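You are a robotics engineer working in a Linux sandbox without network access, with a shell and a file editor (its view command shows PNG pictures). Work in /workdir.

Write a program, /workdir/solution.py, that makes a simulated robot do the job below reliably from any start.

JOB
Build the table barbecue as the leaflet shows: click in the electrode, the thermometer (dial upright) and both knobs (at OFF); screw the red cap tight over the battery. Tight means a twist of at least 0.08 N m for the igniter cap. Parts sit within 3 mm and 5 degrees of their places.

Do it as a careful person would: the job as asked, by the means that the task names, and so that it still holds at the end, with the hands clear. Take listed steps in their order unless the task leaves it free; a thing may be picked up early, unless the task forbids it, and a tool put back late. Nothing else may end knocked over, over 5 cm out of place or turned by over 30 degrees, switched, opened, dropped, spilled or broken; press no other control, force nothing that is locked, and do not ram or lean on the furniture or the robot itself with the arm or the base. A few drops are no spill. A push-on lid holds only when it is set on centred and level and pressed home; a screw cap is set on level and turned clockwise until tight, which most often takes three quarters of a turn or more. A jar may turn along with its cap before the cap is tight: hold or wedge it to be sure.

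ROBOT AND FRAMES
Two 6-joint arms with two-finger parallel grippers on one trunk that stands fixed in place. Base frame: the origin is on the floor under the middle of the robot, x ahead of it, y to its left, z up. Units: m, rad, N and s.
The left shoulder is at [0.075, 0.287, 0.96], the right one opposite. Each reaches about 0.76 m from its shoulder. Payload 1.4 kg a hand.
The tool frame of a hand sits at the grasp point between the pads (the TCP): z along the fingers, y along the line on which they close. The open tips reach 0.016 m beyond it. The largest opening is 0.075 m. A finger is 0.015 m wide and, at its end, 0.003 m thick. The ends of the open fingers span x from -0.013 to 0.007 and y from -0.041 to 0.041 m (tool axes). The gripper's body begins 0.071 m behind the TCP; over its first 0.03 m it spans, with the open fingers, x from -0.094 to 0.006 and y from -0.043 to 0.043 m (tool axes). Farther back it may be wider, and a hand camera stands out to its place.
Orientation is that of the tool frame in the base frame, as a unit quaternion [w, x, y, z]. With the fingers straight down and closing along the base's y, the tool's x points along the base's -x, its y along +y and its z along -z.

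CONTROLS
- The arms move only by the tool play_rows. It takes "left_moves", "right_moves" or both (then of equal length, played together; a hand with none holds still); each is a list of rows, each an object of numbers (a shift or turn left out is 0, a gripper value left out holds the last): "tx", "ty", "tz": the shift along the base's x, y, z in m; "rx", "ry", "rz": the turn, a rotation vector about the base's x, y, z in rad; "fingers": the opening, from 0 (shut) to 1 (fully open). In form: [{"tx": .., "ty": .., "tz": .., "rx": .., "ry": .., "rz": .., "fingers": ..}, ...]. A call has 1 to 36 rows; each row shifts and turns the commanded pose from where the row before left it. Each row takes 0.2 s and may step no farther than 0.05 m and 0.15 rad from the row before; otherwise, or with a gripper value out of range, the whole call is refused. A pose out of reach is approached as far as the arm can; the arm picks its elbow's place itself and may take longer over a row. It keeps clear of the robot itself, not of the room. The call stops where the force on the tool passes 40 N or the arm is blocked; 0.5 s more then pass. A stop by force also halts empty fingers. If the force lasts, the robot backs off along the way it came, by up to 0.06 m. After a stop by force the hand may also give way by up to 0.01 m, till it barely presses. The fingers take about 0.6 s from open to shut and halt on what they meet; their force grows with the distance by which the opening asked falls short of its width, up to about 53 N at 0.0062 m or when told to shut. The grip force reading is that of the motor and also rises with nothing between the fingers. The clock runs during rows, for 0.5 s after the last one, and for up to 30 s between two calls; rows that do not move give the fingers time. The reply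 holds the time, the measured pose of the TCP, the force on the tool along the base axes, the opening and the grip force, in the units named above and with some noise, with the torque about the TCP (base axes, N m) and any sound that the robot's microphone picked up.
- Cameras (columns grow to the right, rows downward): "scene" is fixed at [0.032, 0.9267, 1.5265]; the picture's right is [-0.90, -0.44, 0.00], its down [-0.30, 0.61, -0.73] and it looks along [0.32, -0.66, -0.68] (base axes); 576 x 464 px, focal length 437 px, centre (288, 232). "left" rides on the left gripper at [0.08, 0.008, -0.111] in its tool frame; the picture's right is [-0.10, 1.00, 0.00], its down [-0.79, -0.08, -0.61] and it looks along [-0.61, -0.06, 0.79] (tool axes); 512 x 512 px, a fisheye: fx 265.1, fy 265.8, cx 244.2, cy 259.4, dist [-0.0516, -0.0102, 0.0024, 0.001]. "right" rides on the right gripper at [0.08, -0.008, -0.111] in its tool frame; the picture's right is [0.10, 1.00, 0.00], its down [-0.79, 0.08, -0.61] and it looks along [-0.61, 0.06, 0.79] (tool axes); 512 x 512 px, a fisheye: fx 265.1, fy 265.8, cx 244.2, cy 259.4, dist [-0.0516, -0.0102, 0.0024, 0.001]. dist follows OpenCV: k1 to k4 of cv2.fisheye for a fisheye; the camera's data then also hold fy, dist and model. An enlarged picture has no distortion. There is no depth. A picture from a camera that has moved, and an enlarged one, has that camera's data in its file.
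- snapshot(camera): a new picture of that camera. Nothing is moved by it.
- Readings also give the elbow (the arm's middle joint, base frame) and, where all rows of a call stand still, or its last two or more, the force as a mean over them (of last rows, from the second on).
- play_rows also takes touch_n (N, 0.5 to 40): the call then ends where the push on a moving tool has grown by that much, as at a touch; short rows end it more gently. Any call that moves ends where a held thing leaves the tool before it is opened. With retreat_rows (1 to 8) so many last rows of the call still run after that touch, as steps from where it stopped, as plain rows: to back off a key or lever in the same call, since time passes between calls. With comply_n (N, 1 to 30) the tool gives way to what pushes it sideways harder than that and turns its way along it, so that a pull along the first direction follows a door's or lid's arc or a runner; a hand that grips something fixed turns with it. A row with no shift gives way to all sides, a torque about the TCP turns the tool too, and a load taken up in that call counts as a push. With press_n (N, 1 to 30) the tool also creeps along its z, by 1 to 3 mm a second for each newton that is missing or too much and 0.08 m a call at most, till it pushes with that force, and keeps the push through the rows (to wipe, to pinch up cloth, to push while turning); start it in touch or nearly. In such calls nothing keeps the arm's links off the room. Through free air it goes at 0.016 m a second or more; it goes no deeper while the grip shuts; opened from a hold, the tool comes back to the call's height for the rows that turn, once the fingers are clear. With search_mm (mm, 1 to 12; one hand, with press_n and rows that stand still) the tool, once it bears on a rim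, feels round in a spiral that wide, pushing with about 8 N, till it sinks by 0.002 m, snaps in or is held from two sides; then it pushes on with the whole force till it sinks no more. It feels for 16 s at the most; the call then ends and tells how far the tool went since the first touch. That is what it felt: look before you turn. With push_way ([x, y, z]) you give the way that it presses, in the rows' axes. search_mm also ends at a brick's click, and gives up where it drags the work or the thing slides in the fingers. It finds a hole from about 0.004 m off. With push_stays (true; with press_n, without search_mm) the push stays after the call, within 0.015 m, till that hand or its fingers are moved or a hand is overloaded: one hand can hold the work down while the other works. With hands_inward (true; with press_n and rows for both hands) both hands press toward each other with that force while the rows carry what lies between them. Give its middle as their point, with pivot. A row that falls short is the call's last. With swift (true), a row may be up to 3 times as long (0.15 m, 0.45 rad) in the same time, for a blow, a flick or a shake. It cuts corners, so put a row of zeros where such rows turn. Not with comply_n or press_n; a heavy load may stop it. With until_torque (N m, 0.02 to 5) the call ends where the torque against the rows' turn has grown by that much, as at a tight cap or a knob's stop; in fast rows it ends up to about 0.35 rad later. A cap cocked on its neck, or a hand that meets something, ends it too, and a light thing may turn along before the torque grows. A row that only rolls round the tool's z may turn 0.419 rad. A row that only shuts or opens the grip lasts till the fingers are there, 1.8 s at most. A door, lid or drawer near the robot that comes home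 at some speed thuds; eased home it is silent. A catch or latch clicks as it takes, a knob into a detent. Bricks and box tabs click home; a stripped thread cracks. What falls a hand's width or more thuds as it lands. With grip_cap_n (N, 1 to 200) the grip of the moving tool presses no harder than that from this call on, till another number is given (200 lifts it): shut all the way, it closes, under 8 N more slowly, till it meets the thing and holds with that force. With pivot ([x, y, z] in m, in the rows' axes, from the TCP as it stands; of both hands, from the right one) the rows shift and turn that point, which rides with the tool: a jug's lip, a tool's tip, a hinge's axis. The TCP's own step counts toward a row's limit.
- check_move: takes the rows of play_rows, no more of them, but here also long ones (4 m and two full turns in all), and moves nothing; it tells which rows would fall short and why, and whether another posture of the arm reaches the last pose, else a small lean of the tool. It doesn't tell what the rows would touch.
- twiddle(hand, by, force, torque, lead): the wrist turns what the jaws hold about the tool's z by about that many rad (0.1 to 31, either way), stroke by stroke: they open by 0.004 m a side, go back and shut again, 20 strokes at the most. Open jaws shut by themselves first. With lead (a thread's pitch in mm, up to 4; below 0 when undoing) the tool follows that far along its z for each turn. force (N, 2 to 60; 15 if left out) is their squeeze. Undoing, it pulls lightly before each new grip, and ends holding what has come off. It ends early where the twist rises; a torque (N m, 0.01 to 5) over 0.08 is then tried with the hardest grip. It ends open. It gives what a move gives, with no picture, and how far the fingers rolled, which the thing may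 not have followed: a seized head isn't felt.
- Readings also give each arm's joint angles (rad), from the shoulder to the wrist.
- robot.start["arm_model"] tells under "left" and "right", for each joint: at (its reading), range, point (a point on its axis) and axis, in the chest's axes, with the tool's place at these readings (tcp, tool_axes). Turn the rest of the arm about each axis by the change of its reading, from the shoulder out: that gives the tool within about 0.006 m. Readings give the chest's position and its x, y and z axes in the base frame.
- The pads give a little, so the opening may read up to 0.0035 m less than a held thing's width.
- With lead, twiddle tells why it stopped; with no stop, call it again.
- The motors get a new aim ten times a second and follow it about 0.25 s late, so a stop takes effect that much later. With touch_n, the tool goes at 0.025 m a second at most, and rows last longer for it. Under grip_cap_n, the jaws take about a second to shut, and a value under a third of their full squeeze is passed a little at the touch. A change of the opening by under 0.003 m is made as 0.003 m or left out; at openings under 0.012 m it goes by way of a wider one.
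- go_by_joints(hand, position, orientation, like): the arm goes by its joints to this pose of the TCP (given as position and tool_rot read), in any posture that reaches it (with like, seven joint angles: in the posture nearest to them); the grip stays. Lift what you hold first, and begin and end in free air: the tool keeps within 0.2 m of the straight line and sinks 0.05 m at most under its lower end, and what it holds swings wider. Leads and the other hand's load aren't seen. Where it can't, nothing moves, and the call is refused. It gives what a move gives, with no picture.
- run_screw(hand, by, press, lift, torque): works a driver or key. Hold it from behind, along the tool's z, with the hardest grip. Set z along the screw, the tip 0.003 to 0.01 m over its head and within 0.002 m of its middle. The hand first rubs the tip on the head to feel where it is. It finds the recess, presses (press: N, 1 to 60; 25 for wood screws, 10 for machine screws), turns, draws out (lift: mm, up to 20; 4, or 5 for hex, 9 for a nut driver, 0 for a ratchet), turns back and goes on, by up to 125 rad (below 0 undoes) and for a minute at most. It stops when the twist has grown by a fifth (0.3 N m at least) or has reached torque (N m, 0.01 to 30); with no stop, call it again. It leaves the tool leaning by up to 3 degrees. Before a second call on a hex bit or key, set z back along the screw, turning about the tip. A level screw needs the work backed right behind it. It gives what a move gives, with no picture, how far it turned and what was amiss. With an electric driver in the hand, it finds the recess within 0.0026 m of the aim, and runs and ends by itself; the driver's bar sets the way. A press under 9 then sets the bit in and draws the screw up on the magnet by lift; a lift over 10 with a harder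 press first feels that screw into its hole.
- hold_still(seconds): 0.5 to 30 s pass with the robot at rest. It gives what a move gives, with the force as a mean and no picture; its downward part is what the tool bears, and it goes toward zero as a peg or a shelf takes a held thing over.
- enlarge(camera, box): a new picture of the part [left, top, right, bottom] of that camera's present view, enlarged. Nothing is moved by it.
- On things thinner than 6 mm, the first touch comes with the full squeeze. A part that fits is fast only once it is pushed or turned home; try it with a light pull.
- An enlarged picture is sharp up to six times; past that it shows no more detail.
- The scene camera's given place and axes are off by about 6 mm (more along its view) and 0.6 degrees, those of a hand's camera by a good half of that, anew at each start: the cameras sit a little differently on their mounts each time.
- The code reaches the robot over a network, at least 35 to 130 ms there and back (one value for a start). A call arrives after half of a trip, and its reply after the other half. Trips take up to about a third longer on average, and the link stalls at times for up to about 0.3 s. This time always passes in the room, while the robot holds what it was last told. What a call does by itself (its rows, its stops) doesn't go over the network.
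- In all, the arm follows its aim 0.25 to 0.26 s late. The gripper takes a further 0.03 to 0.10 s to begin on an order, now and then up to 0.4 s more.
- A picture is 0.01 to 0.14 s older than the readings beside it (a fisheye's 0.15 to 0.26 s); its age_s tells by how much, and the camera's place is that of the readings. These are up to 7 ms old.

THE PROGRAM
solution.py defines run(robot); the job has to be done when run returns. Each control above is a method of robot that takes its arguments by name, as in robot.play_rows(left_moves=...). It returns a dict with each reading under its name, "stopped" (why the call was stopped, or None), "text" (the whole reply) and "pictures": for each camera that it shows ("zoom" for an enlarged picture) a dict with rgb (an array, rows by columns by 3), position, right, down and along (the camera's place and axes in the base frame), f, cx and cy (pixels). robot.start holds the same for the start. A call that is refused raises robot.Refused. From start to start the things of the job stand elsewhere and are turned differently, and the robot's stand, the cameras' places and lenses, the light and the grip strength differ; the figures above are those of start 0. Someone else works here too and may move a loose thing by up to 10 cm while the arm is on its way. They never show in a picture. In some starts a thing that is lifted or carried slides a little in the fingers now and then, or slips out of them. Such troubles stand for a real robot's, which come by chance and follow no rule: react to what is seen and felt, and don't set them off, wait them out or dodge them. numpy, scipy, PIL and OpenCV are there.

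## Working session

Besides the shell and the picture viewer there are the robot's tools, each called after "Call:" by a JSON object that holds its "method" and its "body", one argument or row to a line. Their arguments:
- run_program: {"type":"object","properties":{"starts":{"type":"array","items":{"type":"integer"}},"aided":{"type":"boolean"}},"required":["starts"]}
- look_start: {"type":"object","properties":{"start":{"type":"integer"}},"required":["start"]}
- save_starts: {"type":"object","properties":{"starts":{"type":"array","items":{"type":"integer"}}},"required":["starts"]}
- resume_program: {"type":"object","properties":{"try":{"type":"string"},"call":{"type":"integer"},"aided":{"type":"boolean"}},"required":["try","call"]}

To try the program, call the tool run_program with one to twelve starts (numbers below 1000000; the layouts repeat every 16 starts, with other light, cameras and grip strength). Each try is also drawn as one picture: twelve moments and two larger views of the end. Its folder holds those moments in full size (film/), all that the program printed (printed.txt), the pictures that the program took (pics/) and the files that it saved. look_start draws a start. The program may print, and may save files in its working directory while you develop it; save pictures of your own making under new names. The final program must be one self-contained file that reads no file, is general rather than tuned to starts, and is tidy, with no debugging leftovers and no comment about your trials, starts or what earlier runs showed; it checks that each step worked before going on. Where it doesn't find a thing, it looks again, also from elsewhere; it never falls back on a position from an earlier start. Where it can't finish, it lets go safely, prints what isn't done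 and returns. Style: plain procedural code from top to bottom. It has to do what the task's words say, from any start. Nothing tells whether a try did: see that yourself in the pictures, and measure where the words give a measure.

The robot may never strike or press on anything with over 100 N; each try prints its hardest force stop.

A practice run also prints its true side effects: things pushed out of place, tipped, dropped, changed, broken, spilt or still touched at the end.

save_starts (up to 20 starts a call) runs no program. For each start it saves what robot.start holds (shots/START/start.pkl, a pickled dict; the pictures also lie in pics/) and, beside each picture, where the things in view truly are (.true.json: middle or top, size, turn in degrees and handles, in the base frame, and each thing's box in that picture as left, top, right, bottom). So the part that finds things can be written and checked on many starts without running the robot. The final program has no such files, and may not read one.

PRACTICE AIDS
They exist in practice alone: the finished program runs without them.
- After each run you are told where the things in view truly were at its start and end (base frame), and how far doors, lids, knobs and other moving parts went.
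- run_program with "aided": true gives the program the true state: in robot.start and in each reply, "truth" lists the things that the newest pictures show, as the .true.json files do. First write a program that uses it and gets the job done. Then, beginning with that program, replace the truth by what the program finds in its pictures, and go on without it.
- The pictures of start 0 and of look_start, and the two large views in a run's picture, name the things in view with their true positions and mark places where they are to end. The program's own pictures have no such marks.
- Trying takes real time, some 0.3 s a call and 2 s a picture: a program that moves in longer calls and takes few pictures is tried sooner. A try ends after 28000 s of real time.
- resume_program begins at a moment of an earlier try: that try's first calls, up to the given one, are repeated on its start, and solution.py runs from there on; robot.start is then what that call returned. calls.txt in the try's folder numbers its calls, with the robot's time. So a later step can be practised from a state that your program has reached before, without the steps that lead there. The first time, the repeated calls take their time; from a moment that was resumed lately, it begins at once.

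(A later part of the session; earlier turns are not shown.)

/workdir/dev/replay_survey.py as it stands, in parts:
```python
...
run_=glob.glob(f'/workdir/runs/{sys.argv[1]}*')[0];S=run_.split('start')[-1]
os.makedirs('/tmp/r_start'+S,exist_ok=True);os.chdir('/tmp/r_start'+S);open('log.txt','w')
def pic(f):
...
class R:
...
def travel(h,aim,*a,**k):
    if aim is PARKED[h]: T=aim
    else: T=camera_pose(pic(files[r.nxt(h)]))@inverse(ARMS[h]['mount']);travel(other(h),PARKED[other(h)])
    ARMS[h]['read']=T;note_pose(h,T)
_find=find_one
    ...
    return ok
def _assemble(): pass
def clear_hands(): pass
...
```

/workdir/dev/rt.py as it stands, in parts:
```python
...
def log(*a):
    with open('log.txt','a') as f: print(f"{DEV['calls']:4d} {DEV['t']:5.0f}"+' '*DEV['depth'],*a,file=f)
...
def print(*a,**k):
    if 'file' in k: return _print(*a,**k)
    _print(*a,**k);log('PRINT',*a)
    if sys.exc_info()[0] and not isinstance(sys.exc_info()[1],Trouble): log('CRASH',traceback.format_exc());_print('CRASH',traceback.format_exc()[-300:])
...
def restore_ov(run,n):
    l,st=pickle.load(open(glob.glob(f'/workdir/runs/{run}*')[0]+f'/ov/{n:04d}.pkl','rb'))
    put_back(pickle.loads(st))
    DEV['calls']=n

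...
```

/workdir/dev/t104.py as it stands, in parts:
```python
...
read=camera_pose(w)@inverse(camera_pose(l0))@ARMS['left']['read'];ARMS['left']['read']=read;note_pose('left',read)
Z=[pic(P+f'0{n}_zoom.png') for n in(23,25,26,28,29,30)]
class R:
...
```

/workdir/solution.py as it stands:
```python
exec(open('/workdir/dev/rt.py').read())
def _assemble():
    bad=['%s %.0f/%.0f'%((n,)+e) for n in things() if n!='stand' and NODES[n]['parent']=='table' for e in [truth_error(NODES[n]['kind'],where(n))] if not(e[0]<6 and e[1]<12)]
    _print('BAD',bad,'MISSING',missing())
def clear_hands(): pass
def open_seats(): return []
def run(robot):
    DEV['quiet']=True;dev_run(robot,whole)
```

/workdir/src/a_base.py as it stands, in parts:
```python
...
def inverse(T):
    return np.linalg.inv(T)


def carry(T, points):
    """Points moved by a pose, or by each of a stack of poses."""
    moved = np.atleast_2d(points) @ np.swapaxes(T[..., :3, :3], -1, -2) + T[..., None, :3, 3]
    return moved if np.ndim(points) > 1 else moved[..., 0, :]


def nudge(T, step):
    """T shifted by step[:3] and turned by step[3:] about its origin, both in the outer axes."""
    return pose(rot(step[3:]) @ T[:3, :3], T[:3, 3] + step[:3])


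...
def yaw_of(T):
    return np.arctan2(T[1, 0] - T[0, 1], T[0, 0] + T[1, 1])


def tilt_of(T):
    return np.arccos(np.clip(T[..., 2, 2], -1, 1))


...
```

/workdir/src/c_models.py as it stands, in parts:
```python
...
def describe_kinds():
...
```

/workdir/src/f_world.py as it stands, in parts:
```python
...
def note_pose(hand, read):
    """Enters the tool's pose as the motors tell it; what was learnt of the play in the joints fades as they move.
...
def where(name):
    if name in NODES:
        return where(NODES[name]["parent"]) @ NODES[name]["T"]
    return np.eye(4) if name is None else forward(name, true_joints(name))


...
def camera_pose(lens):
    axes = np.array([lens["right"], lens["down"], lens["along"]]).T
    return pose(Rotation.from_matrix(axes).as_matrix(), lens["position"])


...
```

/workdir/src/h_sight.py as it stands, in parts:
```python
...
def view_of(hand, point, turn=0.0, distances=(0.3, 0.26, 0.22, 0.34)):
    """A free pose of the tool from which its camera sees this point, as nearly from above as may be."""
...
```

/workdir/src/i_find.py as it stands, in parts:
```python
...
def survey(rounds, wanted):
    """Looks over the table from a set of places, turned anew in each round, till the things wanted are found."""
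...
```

```bash
cd /workdir; cat >> dev/replay_survey.py <<'E'
E
python - <<'E'
s=open('/workdir/dev/replay_survey.py').read()
s=s.replace("    ARMS[h]['read']=T;note_pose(h,T)","    T=nudge(T,NOISE.standard_normal(6)*np.r_[1,1,1,1.5,1.5,1.5]*1e-3*('SEED' in os.environ));ARMS[h]['read']=T;note_pose(h,T)")
s=s.replace("r=R()","r=R();NOISE=np.random.default_rng(int(os.environ.get('SEED',0)))\nif 'VIEWS' in os.environ: del VIEWS[int(os.environ['VIEWS']):]\n_sv=survey\ndef survey(a,b): _sv(a[:1],b);log('TONE',NODES['left camera'].get('tone',0)*100)")
s=s.replace("os.makedirs('/tmp/r_start'+S,exist_ok=True);os.chdir('/tmp/r_start'+S)","D='/tmp/r'+os.environ.get('SEED','')+'_start'+S;os.makedirs(D,exist_ok=True);os.chdir(D)")
open('/workdir/dev/replay_survey.py','w').write(s)
E
for a in 1 3 5 7; do for s in $a $((a+1)); do SEED=$s VIEWS=1 OMP_NUM_THREADS=1 python dev/replay_survey.py 057_start112 >/dev/null & done; wait; done; for s in 1 2 3 4 5 6 7 8; do grep -E "ZOOM|GOT (hood|ele|fire|therm)|TONE" /tmp/r${s}_start112/log.txt | cut -c12-70 | sed 's/_zoom.png//' | tr '\n' ';'; echo; done
```

```text
GOT firebox [508.8 202.5 739.9] 0;GOT hood [598.6 555.4 739.3] 0;ZOOM 023 0;ZOOM 025 0;NO ZOOM [66, 0, 156, 86];NO ZOOM [72, 0, 162, 79];NO ZOOM [27, 25, 117, 115];GOT electrode [332.6  44.3 745. ] 90;TONE [508.3  -7.6 -16.3];
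GOT firebox [512.7 200.6 740.7] 0;ZOOM 023 0;ZOOM 025 0;NO ZOOM [66, 0, 156, 86];NO ZOOM [73, 0, 163, 80];NO ZOOM [28, 25, 118, 115];GOT electrode [333.4  47.4 746.5] 90;TONE [508.5  -7.5 -16.5];
GOT firebox [512.6 200.9 740. ] 0;GOT hood [605.6 554.1 739.8] 0;ZOOM 023 0;ZOOM 025 0;NO ZOOM [66, 0, 156, 86];NO ZOOM [72, 0, 162, 79];NO ZOOM [27, 25, 117, 115];GOT electrode [332.9  46.1 745.1] 90;TONE [509.5  -7.6 -16.3];
GOT firebox [512.9 202.5 739.8] 0;ZOOM 023 0;ZOOM 025 0;NO ZOOM [66, 0, 156, 86];NO ZOOM [28, 26, 118, 116];GOT electrode [334.5  49.8 745.4] 90;TONE [509.2  -7.7 -16.5];
GOT firebox [508.7 204.3 740.1] 0;ZOOM 025 0;ZOOM 023 0;NO ZOOM [66, 0, 156, 86];NO ZOOM [28, 26, 118, 116];GOT electrode [330.4  52.4 746. ] 90;TONE [509.9  -7.6 -16.3];
GOT firebox [508.6 202.9 739.9] 0;ZOOM 023 0;ZOOM 025 0;NO ZOOM [66, 0, 156, 86];NO ZOOM [28, 25, 118, 115];GOT electrode [331.5  49.6 745.6] 90;TONE [509.8  -7.5 -16.2];
GOT firebox [512.9 200.8 740.4] 0;GOT hood [605.7 554.2 740.2] 0;ZOOM 023 0;ZOOM 025 0;NO ZOOM [66, 0, 156, 86];NO ZOOM [27, 25, 117, 115];GOT electrode [333.3  46.  745.6] 90;TONE [508.3  -7.5 -16.2];
GOT firebox [513.5 203.1 740.1] 0;ZOOM 023 0;ZOOM 025 0;NO ZOOM [66, 0, 156, 86];NO ZOOM [27, 26, 117, 116];GOT electrode [334.6  50.9 745.9] 90;TONE [507.2  -7.3 -16.5];
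```

```bash
cd /workdir; sed -n 16,34p runs/058_start112/calls.txt | tr '\n' ';'; echo; sed -n 16,34p runs/057_start112/calls.txt | tr '\n' ';'; echo; sed -n 60,113p runs/057_start112/calls.txt | tr '\n' ';'; python - <<'E'
import json
for n in('022_left','026_zoom','028_zoom','029_zoom','030_zoom'): print(n,json.load(open(f'/workdir/runs/057_start112/pics/{n}.json')))
E
grep -n "cand" /tmp/r1_start112/log.txt | grep -v " Z " | awk '{$1="";$2="";$3="";print}' | cut -c1-90 | sed -n 1,45p
```

```text
16 26.1 s snapshot;17 29.4 s play_rows;18 29.5 s snapshot;19 41.7 s enlarge;20 42.4 s enlarge;21 46.2 s enlarge;22 47.8 s enlarge;23 48.5 s enlarge;24 51.8 s play_rows;25 51.9 s snapshot;26 53.9 s enlarge;27 55.7 s enlarge;28 57.4 s enlarge;29 61.2 s enlarge;30 62.4 s enlarge;31 63.2 s enlarge;32 65.9 s play_rows;33 66.0 s snapshot;34 68.7 s enlarge;
16 26.0 s snapshot;17 29.3 s play_rows;18 29.4 s snapshot;19 37.0 s enlarge;20 38.0 s enlarge;21 44.2 s enlarge;22 45.0 s enlarge;23 46.2 s enlarge;24 46.9 s enlarge;25 50.4 s play_rows;26 50.5 s snapshot;27 55.9 s enlarge;28 57.4 s enlarge;29 59.7 s enlarge;30 61.6 s enlarge;31 62.6 s enlarge;32 65.2 s play_rows;33 65.3 s snapshot;34 66.7 s enlarge;
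60 118.8 s enlarge;61 121.8 s play_rows;62 121.8 s snapshot;63 123.3 s enlarge;64 123.8 s enlarge;65 124.7 s enlarge;66 126.0 s enlarge;67 128.5 s play_rows;68 128.6 s snapshot;69 132.4 s play_rows;70 135.7 s play_rows;71 137.5 s play_rows;72 141.0 s play_rows;73 141.1 s snapshot;74 146.0 s play_rows;75 146.2 s snapshot;76 148.5 s enlarge;77 150.2 s enlarge;78 152.8 s play_rows;79 152.9 s snapshot;80 154.2 s enlarge;81 156.0 s play_rows;82 158.5 s play_rows;83 158.6 s snapshot;84 160.2 s play_rows;85 162.1 s play_rows;86 162.2 s snapshot;87 163.8 s play_rows;88 167.9 s play_rows;89 168.0 s snapshot;90 169.6 s play_rows;91 173.4 s play_rows;92 173.6 s snapshot;93 175.2 s play_rows;94 182.9 s play_rows;95 183.0 s snapshot;96 184.6 s play_rows;97 192.7 s play_rows;98 195.1 s play_rows;99 195.2 s snapshot;100 197.4 s play_rows;101 205.3 s play_rows;102 208.9 s play_rows;103 209.0 s snapshot;104 210.7 s play_rows;105 218.6 s play_rows;106 224.2 s play_rows;107 224.3 s snapshot;108 225.6 s play_rows;109 233.5 s play_rows;110 234.9 s play_rows;111 235.9 s play_rows;112 237.3 s play_rows;113 238.8 s play_rows;022_left {'position': [0.3955, 0.2188, 1.0483], 'right': [0.3276, 0.9445, 0.0246], 'down': [0.6142, -0.2325, 0.7541], 'along': [0.718, -0.2319, -0.6563], 'f': 265.1, 'cx': 244.2, 'cy': 259.4, 'fy': 265.8, 'dist': [-0.0516, -0.0102, 0.0024, 0.001], 'model': 'fisheye', 'age_s': 0.22}
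026_zoom {'position': [0.396, 0.2187, 1.048], 'right': [0.3283, 0.9443, 0.0243], 'down': [0.6131, -0.2325, 0.755], 'along': [0.7186, -0.2329, -0.6553], 'f': 616.3, 'cx': -382.9, 'cy': 391.5, 'age_s': 0.214}
028_zoom {'position': [0.396, 0.2187, 1.048], 'right': [0.3283, 0.9443, 0.0243], 'down': [0.6131, -0.2325, 0.755], 'along': [0.7186, -0.2329, -0.6553], 'f': 571.9, 'cx': -381.5, 'cy': 372.6, 'age_s': 0.199}
029_zoom {'position': [0.396, 0.2187, 1.0479], 'right': [0.3283, 0.9442, 0.0243], 'down': [0.6131, -0.2325, 0.755], 'along': [0.7186, -0.233, -0.6553], 'f': 698.1, 'cx': -385.4, 'cy': 407.7, 'age_s': 0.204}
030_zoom {'position': [0.3961, 0.2186, 1.048], 'right': [0.3284, 0.9442, 0.0249], 'down': [0.6128, -0.233, 0.7551], 'along': [0.7188, -0.2327, -0.6552], 'f': 631.4, 'cx': -389.0, 'cy': 378.0, 'age_s': 0.219}
   cand stand None W m 0.76 s 0.78 c 0.45 b -0.67 v 1.00 err nan nan
   cand firebox 2 W m 0.80 s 0.53 c 0.68 b 0.01 v 0.96 err 8 3
   cand hood 2 W m 0.80 s 0.56 c 0.83 b -0.31 v 0.68 err 6 1
   cand grate 1 2 W m 0.00 s 0.28 c -0.48 b -0.10 v 0.61 err 516 2
   cand grate 1 2 W m 0.00 s 0.20 c -0.28 b -0.13 v 0.22 err 447 13
   cand tent 1 2 W m 1.06 s 0.71 c 0.89 b -0.05 v 1.00 err 7 0
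   cand tent 2 2 W m 1.06 s 0.71 c 0.88 b 0.44 v 1.00 err 5 0
   cand tent 3 2 W m 0.00 s 0.73 c 0.44 b 0.58 v 0.23 err 6 0
   cand tent 3 2 W m 0.00 s 0.41 c 0.24 b 0.03 v 0.56 err 34 30
   cand tent 3 2 W m 0.00 s 0.33 c 0.43 b -0.83 v 0.40 err 574 25
   cand burner 1 2 W m 0.00 s 0.47 c 0.17 b 0.34 v 0.43 err 201 174
   cand burner 1 2 W m 0.00 s 0.38 c 0.13 b -0.82 v 0.53 err 750 33
   cand burner 1 2 W m 0.00 s 0.46 c -0.03 b 0.33 v 0.70 err 654 139
   cand cup 2 W m 0.00 s 0.67 c 0.19 b -0.23 v 0.32 err 7 1
   cand cup 2 W m 0.00 s 0.86 c 0.24 b 0.55 v 0.23 err 186 90
   cand cup 2 W m 0.00 s 0.44 c 0.06 b 0.21 v 0.64 err 234 90
   cand knob 1 2 W m 0.00 s 0.63 c 0.63 b -0.84 v 0.38 err 571 121
   cand knob 1 2 W m 0.00 s 0.36 c 0.24 b -0.26 v 0.39 err 260 124
   cand knob 1 2 W m 0.00 s 0.34 c 0.18 b -0.95 v 0.29 err 537 121
   cand thermometer 2 W m 0.48 s 0.55 c 0.09 b -0.33 v 0.87 err 286 103
   cand thermometer 2 W m 0.47 s 0.50 c 0.12 b -0.29 v 0.92 err 258 104
   cand thermometer 2 W m 0.00 s 0.79 c 0.30 b -0.82 v 0.57 err 794 38
   cand battery 2 W m 0.00 s 0.53 c -0.23 b -0.28 v 0.69 err 168 0
   cand battery 2 W m 0.00 s 0.29 c -0.35 b 0.36 v 0.57 err 334 90
   cand battery 2 W m 0.03 s 0.23 c -0.51 b 0.60 v 1.00 err 611 90
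   cand electrode 2 W m 0.55 s 0.47 c 0.55 b -0.48 v 0.86 err 169 92
   cand electrode 2 W m 0.76 s 0.62 c 0.48 b -0.20 v 0.89 err 98 171
```

```bash
cd /workdir; cat > /tmp/a.py <<'E'
exec(open('/workdir/dev/rt.py').read())
describe_kinds()
l,_=pickle.load(open('/workdir/runs/058_start112/ov/0018.pkl','rb'));im=cv2.imread('/workdir/runs/058_start112/pics/022_left.png')[...,::-1]
print(abs(l['rgb'].astype(int)-im).max(),{k:v for k,v in l.items() if k not in('rgb','truth','tones','odds')})
restore_ov('058_start112',18);print(where('stand')[:3,3]/MM,yaw_of(where('stand'))/DEG)
log=lambda *a:0
for dx,dy in ((0,0),(-.01,0),(.01,0),(0,.01),(0,-.01),(-.02,0),(0,-.02)):
    T=view_of('left',carry(where('stand'),np.array([-.26+dx,dy,.03])),0);print(dx,dy,(T@ARMS['left']['mount'])[:3,3]/MM)
E
python /tmp/a.py; diff <(cat src/[a-z]_*.py | grep -v '^\s*$') <(grep -v '^\s*$' runs/057_start112/solution.py)
```

```text
0 {'position': array([0.4, 0.2, 1. ]), 'right': array([0.3, 1. , 0. ]), 'down': array([ 0.7, -0.2,  0.7]), 'along': array([ 0.7, -0.2, -0.7]), 'f': 265.1, 'cx': 244.2, 'cy': 259.4, 'fy': 265.8, 'dist': array([-0.1, -0. ,  0. ,  0. ]), 'model': 'fisheye', 'age_s': 0.2, 'hand': 'left', 'q': array([0.2, 0.8, 1. , 1.3, 1.6, 0. ]), 'gap': 0.075, 'n': 18}
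[730.1 215.2 739.2] -0.6812897432287849
0 0 [ 401.9  231.9 1019.6]
-0.01 0 [ 381.5  234.5 1058.1]
0.01 0 [ 411.8  231.5 1019.6]
0 0.01 [ 391.2  242.1 1058.1]
0 -0.01 [ 402.1  223.5 1019.6]
-0.02 0 [ 371.5  234.9 1058.1]
0 -0.02 [ 402.4  215.1 1019.6]
1391d1390
<     REPORT_MARKS(name, lens, unit(eye)[2], match)
1438d1436
<         REPORT(name, lens, best)
1443d1440
<             REPORT(name, view, best)
1629d1625
<         REPORT_FALLEN(name, best, views, pool)
```

```bash
cd /workdir; cat > /tmp/a.py <<'E'
exec(open('/workdir/dev/rt.py').read())
describe_kinds();restore_ov('058_start112',18)
for run,ns in(('057',('022','033','042','050')),('058',('022','031','041','049'))):
  for n in ns:
    d=json.load(open(f'/workdir/runs/{run}_start112/pics/{n}_left.json'));C=camera_pose(d);T=C@inverse(ARMS['left']['mount'])
    print(run,n,[np.round((C[:3,3]+T[:3,:3]@GAZE*k)/MM).astype(int).tolist() for k in(.3,.26,.22,.34)],'pitch %.2f'%(np.pi-tilt_of(T)))
a,b=[cv2.imread(f'/workdir/runs/{r}_start112/pics/020_scene.png').astype(int) for r in('057','058')];print(abs(a-b).mean(),abs(a-b).max())
print([json.load(open(f'/workdir/runs/{r}_start112/pics/020_scene.json')) for r in('057','058')])
E
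python /tmp/a.py
```

```text
057 022 [[501, 195, 769], [487, 198, 806], [473, 201, 843], [515, 192, 731]] pitch 0.20
057 033 [[521, 140, 732], [516, 155, 769], [511, 169, 806], [526, 126, 695]] pitch 0.22
057 042 [[379, 62, 732], [376, 69, 771], [373, 75, 811], [382, 55, 693]] pitch 0.03
057 050 [[345, 472, 768], [339, 469, 807], [334, 465, 847], [350, 475, 728]] pitch 0.02
058 022 [[482, 219, 731], [471, 221, 770], [460, 223, 808], [492, 217, 693]] pitch 0.10
058 031 [[487, 173, 730], [484, 183, 769], [480, 194, 807], [491, 162, 692]] pitch 0.12
058 041 [[343, 95, 773], [340, 102, 812], [336, 108, 851], [347, 89, 733]] pitch 0.03
058 049 [[353, 480, 773], [347, 476, 812], [341, 472, 851], [359, 483, 733]] pitch 0.01
0.1944332195881226 164
[{'position': [0.0528, 0.9075, 1.5622], 'right': [-0.9019, -0.4319, 0.0], 'down': [-0.3062, 0.6394, -0.7053], 'along': [0.3046, -0.6361, -0.7089], 'f': 428.3, 'cx': 288.0, 'cy': 232.0, 'age_s': 0.07}, {'position': [0.0528, 0.9075, 1.5622], 'right': [-0.9019, -0.4319, 0.0], 'down': [-0.3062, 0.6394, -0.7053], 'along': [0.3046, -0.6361, -0.7089], 'f': 428.3, 'cx': 288.0, 'cy': 232.0, 'age_s': 0.123}]
```

```bash
cd /workdir; grep -h -E "GOT stand|cand stand" /tmp/r?_start112/log.txt | cut -c12-90; sed -i 's/^def _assemble(): pass/def _assemble(): pass\n_fs=find_stand\ndef find_stand():\n    _fs();NODES["stand"]["T"][:2,3]+=np.array(eval(os.environ.get("STAND","0,0")))*MM/' dev/replay_survey.py;  STAND=31,-27 VIEWS=4 python dev/replay_survey.py 057_start112; grep -E "PIC|ZOOM| Z |GOT|stand|FOUND|LOSE|Error" /tmp/r_start112/log.txt | cut -c1-200 | head -60; grep -h "^ *[0-9]* *[0-9]* stand now" runs/05[0-3]*/log.txt runs/04[6-9]*/log.txt | awk '$1<40 && $2<45' | cut -c22-40 | tr '\n' ' '
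```

```text
cand stand None W m 0.76 s 0.78 c 0.45 b -0.67 v 1.00 err nan nan
GOT stand [730.2 215.2 739.2] 0
cand stand None W m 0.76 s 0.78 c 0.45 b -0.67 v 1.00 err nan nan
GOT stand [730.2 215.2 739.2] 0
cand stand None W m 0.76 s 0.78 c 0.45 b -0.67 v 1.00 err nan nan
GOT stand [730.2 215.2 739.2] 0
cand stand None W m 0.76 s 0.78 c 0.45 b -0.67 v 1.00 err nan nan
GOT stand [730.2 215.2 739.2] 0
cand stand None W m 0.76 s 0.78 c 0.45 b -0.67 v 1.00 err nan nan
GOT stand [730.2 215.2 739.2] 0
cand stand None W m 0.76 s 0.78 c 0.45 b -0.67 v 1.00 err nan nan
GOT stand [730.2 215.2 739.2] 0
cand stand None W m 0.76 s 0.78 c 0.45 b -0.67 v 1.00 err nan nan
GOT stand [730.2 215.2 739.2] 0
cand stand None W m 0.76 s 0.78 c 0.45 b -0.67 v 1.00 err nan nan
GOT stand [730.2 215.2 739.2] 0
Not done: electrode, cup, burner, burner, tent, tent, tent, grate, grate, knob, knob, battery, cap, hood, thermometer
   0     0 PIC 020_scene.png
   1     0 cand stand None W m 0.76 s 0.78 c 0.45 b -0.67 v 1.00 err nan nan
   1     0 GOT stand [730.2 215.2 739.2] 0
   1     0 PIC 022_left.png
   2     0 GOT firebox [509.5 202.6 740.1] 0
   2     0 ZOOM 023_zoom.png 0
   3     0 cand tent 1 3 Z m 1.19 s 0.81 c 0.94 b 0.55 v 1.00 err 4 0
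   3     0 GOT tent 1 [ 545.3 -141.2  739.9] 0
   3     0 ZOOM 025_zoom.png 0
   4     0 cand tent 2 4 Z m 1.20 s 0.82 c 0.93 b 0.59 v 1.00 err 3 0
   4     0 GOT tent 2 [539.8 -70.8 740.1] 0
   4     0 ZOOM 029_zoom.png 69
   5     0 cand rack 5 Z m 0.57 s 0.42 c 0.41 b -0.05 v 0.94 err nan nan
   5     0 NO ZOOM [66, 0, 156, 86]
   6     0 cand thermometer 6 Z m 0.33 s 0.58 c -0.02 b 0.08 v 0.87 err 286 103
   6     0 ZOOM 030_zoom.png 30
   7     0 cand thermometer 7 Z m 0.29 s 0.53 c 0.17 b -0.50 v 1.00 err 801 37
   7     0 ZOOM 030_zoom.png 4
   8     0 cand electrode 8 Z m 0.55 s 0.36 c 0.57 b -0.14 v 1.00 err 741 151
   8     0 ZOOM 029_zoom.png 33
   9     0 cand electrode 9 Z m 0.53 s 0.47 c 0.42 b -0.36 v 1.00 err 697 90
   9     0 ZOOM 030_zoom.png 8
  10     0 cand electrode 10 Z m 0.81 s 0.46 c 0.99 b -0.18 v 1.00 err 755 29
  10     0 GOT electrode [782.7 504.1 746.1] 90
  10     0 stand now [ 32.4 -20.9] missing 13
  10     0 PIC 033_left.png
  11     0 NO ZOOM [218, 297, 308, 387]
  12     0 cand tent 3 12 Z m 0.51 s 0.20 c 0.78 b 0.01 v 0.88 err 254 62
  12     0 ZOOM 034_zoom.png 12
  13     0 cand burner 1 13 Z m 0.83 s 0.59 c 0.65 b -0.07 v 1.00 err 3 1
  13     0 GOT burner 1 [ 579.1 -255.7  739.9] 0
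  13     0 ZOOM 036_zoom.png 0
  14     0 cand burner 2 14 Z m 0.00 s 0.65 c 0.69 b 0.64 v 0.80 err 3 1
  14     0 ZOOM 037_zoom.png 0
  15     0 cand knob 1 15 Z m 1.07 s 0.83 c 0.60 b 0.76 v 1.00 err 5 1
  15     0 GOT knob 1 [ 304.8 -160.7  739.9] 0
  15     0 ZOOM 040_zoom.png 0
  16     0 cand battery 16 Z m 0.89 s 0.68 c 0.50 b 0.71 v 1.00 err 8 0
  16     0 GOT battery [ 735.1 -145.1  740. ] 0
  16     0 stand now [ 32.4 -20.9] missing 10
  16     0 PIC 042_left.png
  17     0 see stand 17 W True 0.86 70 -33.6 10.1 -0.4 |-0.1 0.0 0.7
  17     0 ZOOM 043_zoom.png 0
  18     0 cand tent 3 18 Z m 1.07 s 0.68 c 0.97 b 0.47 v 0.95 err 4 1
  18     0 GOT tent 3 [498.7   5.9 737.8] 0
  18     0 ZOOM 045_zoom.png 0
  19     0 cand burner 2 19 Z m 0.96 s 0.68 c 0.70 b 0.65 v 1.00 err 6 1
  19     0 GOT burner 2 [ 528.8 -201.2  737.7] 0
  19     0 ZOOM 046_zoom.png 0
  20     0 cand cup 20 Z m 0.72 s 0.69 c 0.22 b -0.19 v 1.00 err 4 0
  20     0 GOT cup [299.8  84.1 737.7] 0
  20     0 ZOOM 047_zoom.png 21
  21     0 cand thermometer 21 Z m -0.28 s 0.53 c -0.15 b -0.11 v 0.98 err 134 55
  21     0 stand now [  1.3 -14.4] missing 7
  21     0 PIC 050_left.png
  22     0 see stand 22 W True 0.75 90 0.2 0.2 -0.3 |-0.1 0.1 0.2
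  22     0 GOT hood [612.2 551.2 736.6] 0
  22     0 ZOOM 051_zoom.png 0
  23     0 cand grate 1 23 Z m 1.08 s 0.68 c 0.99 b 0.43 v 0.96 err 6 0
  23     0 GOT grate 1 [363.4 606.2 736.8] 0
[1.6 5.6] missing 1 [1.6 5.5] missing 1 [ 5.1 15.6] missing [ 2.2 -9.4] missing [-14. -32.] missing [-2.4  7.8] missing [  4.7 -10.2] missi [ 6.1 11.5] missing [13.4  1.5] missing [-4.5 29.7] missing [-2.2  9.2] missing [4.  5.3] missing 1 [ 8.9 26.4] missing [ 2.4 16.5] missing [-3.7 25.2] missing [ -1.2 -12.8] missi [-12.5  21.7] missi [ 0.7 10.2] missing [  4.7 -11.6] missi [-4.3  9.2] missing [ 2.6 13.2] missing [-1.3 35.5] missing [-23.9 -29.9] missi [-0.3 -5.8] missing [ 0.4 -8.6] missing [-16.4  -8.4] missi [-0.5 -6.9] missing [ 3.2 17. ] missing [ 7.9 -7.5] missing [ 9.7 -7.1] missing [ -3.7 -41.3] missi [19.5 13.5] missing [19.3 13.8] missing [-8.7 -0.8] missing [-7.5 -1.9] missing [  9.3 -23.4] missi [ 10.  -22.4] missi [-9.  17.7] missing 
```

```bash
cd /workdir; ls; wc -l src/*.py
```

```text
bak
build.py
dev
lg
log.txt
mont.py
pics
runs
shots
solution.py
src
start0
v
   108 src/a_base.py
   110 src/b_mesh.py
   247 src/c_models.py
   198 src/d_fit.py
    90 src/e_arm.py
   229 src/f_world.py
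   345 src/g_motion.py
   183 src/h_sight.py
   431 src/i_find.py
   130 src/i_gone.py
   340 src/j_plan.py
   335 src/k_handle.py
   101 src/l_turn.py
   230 src/m_job.py
  3077 total
```

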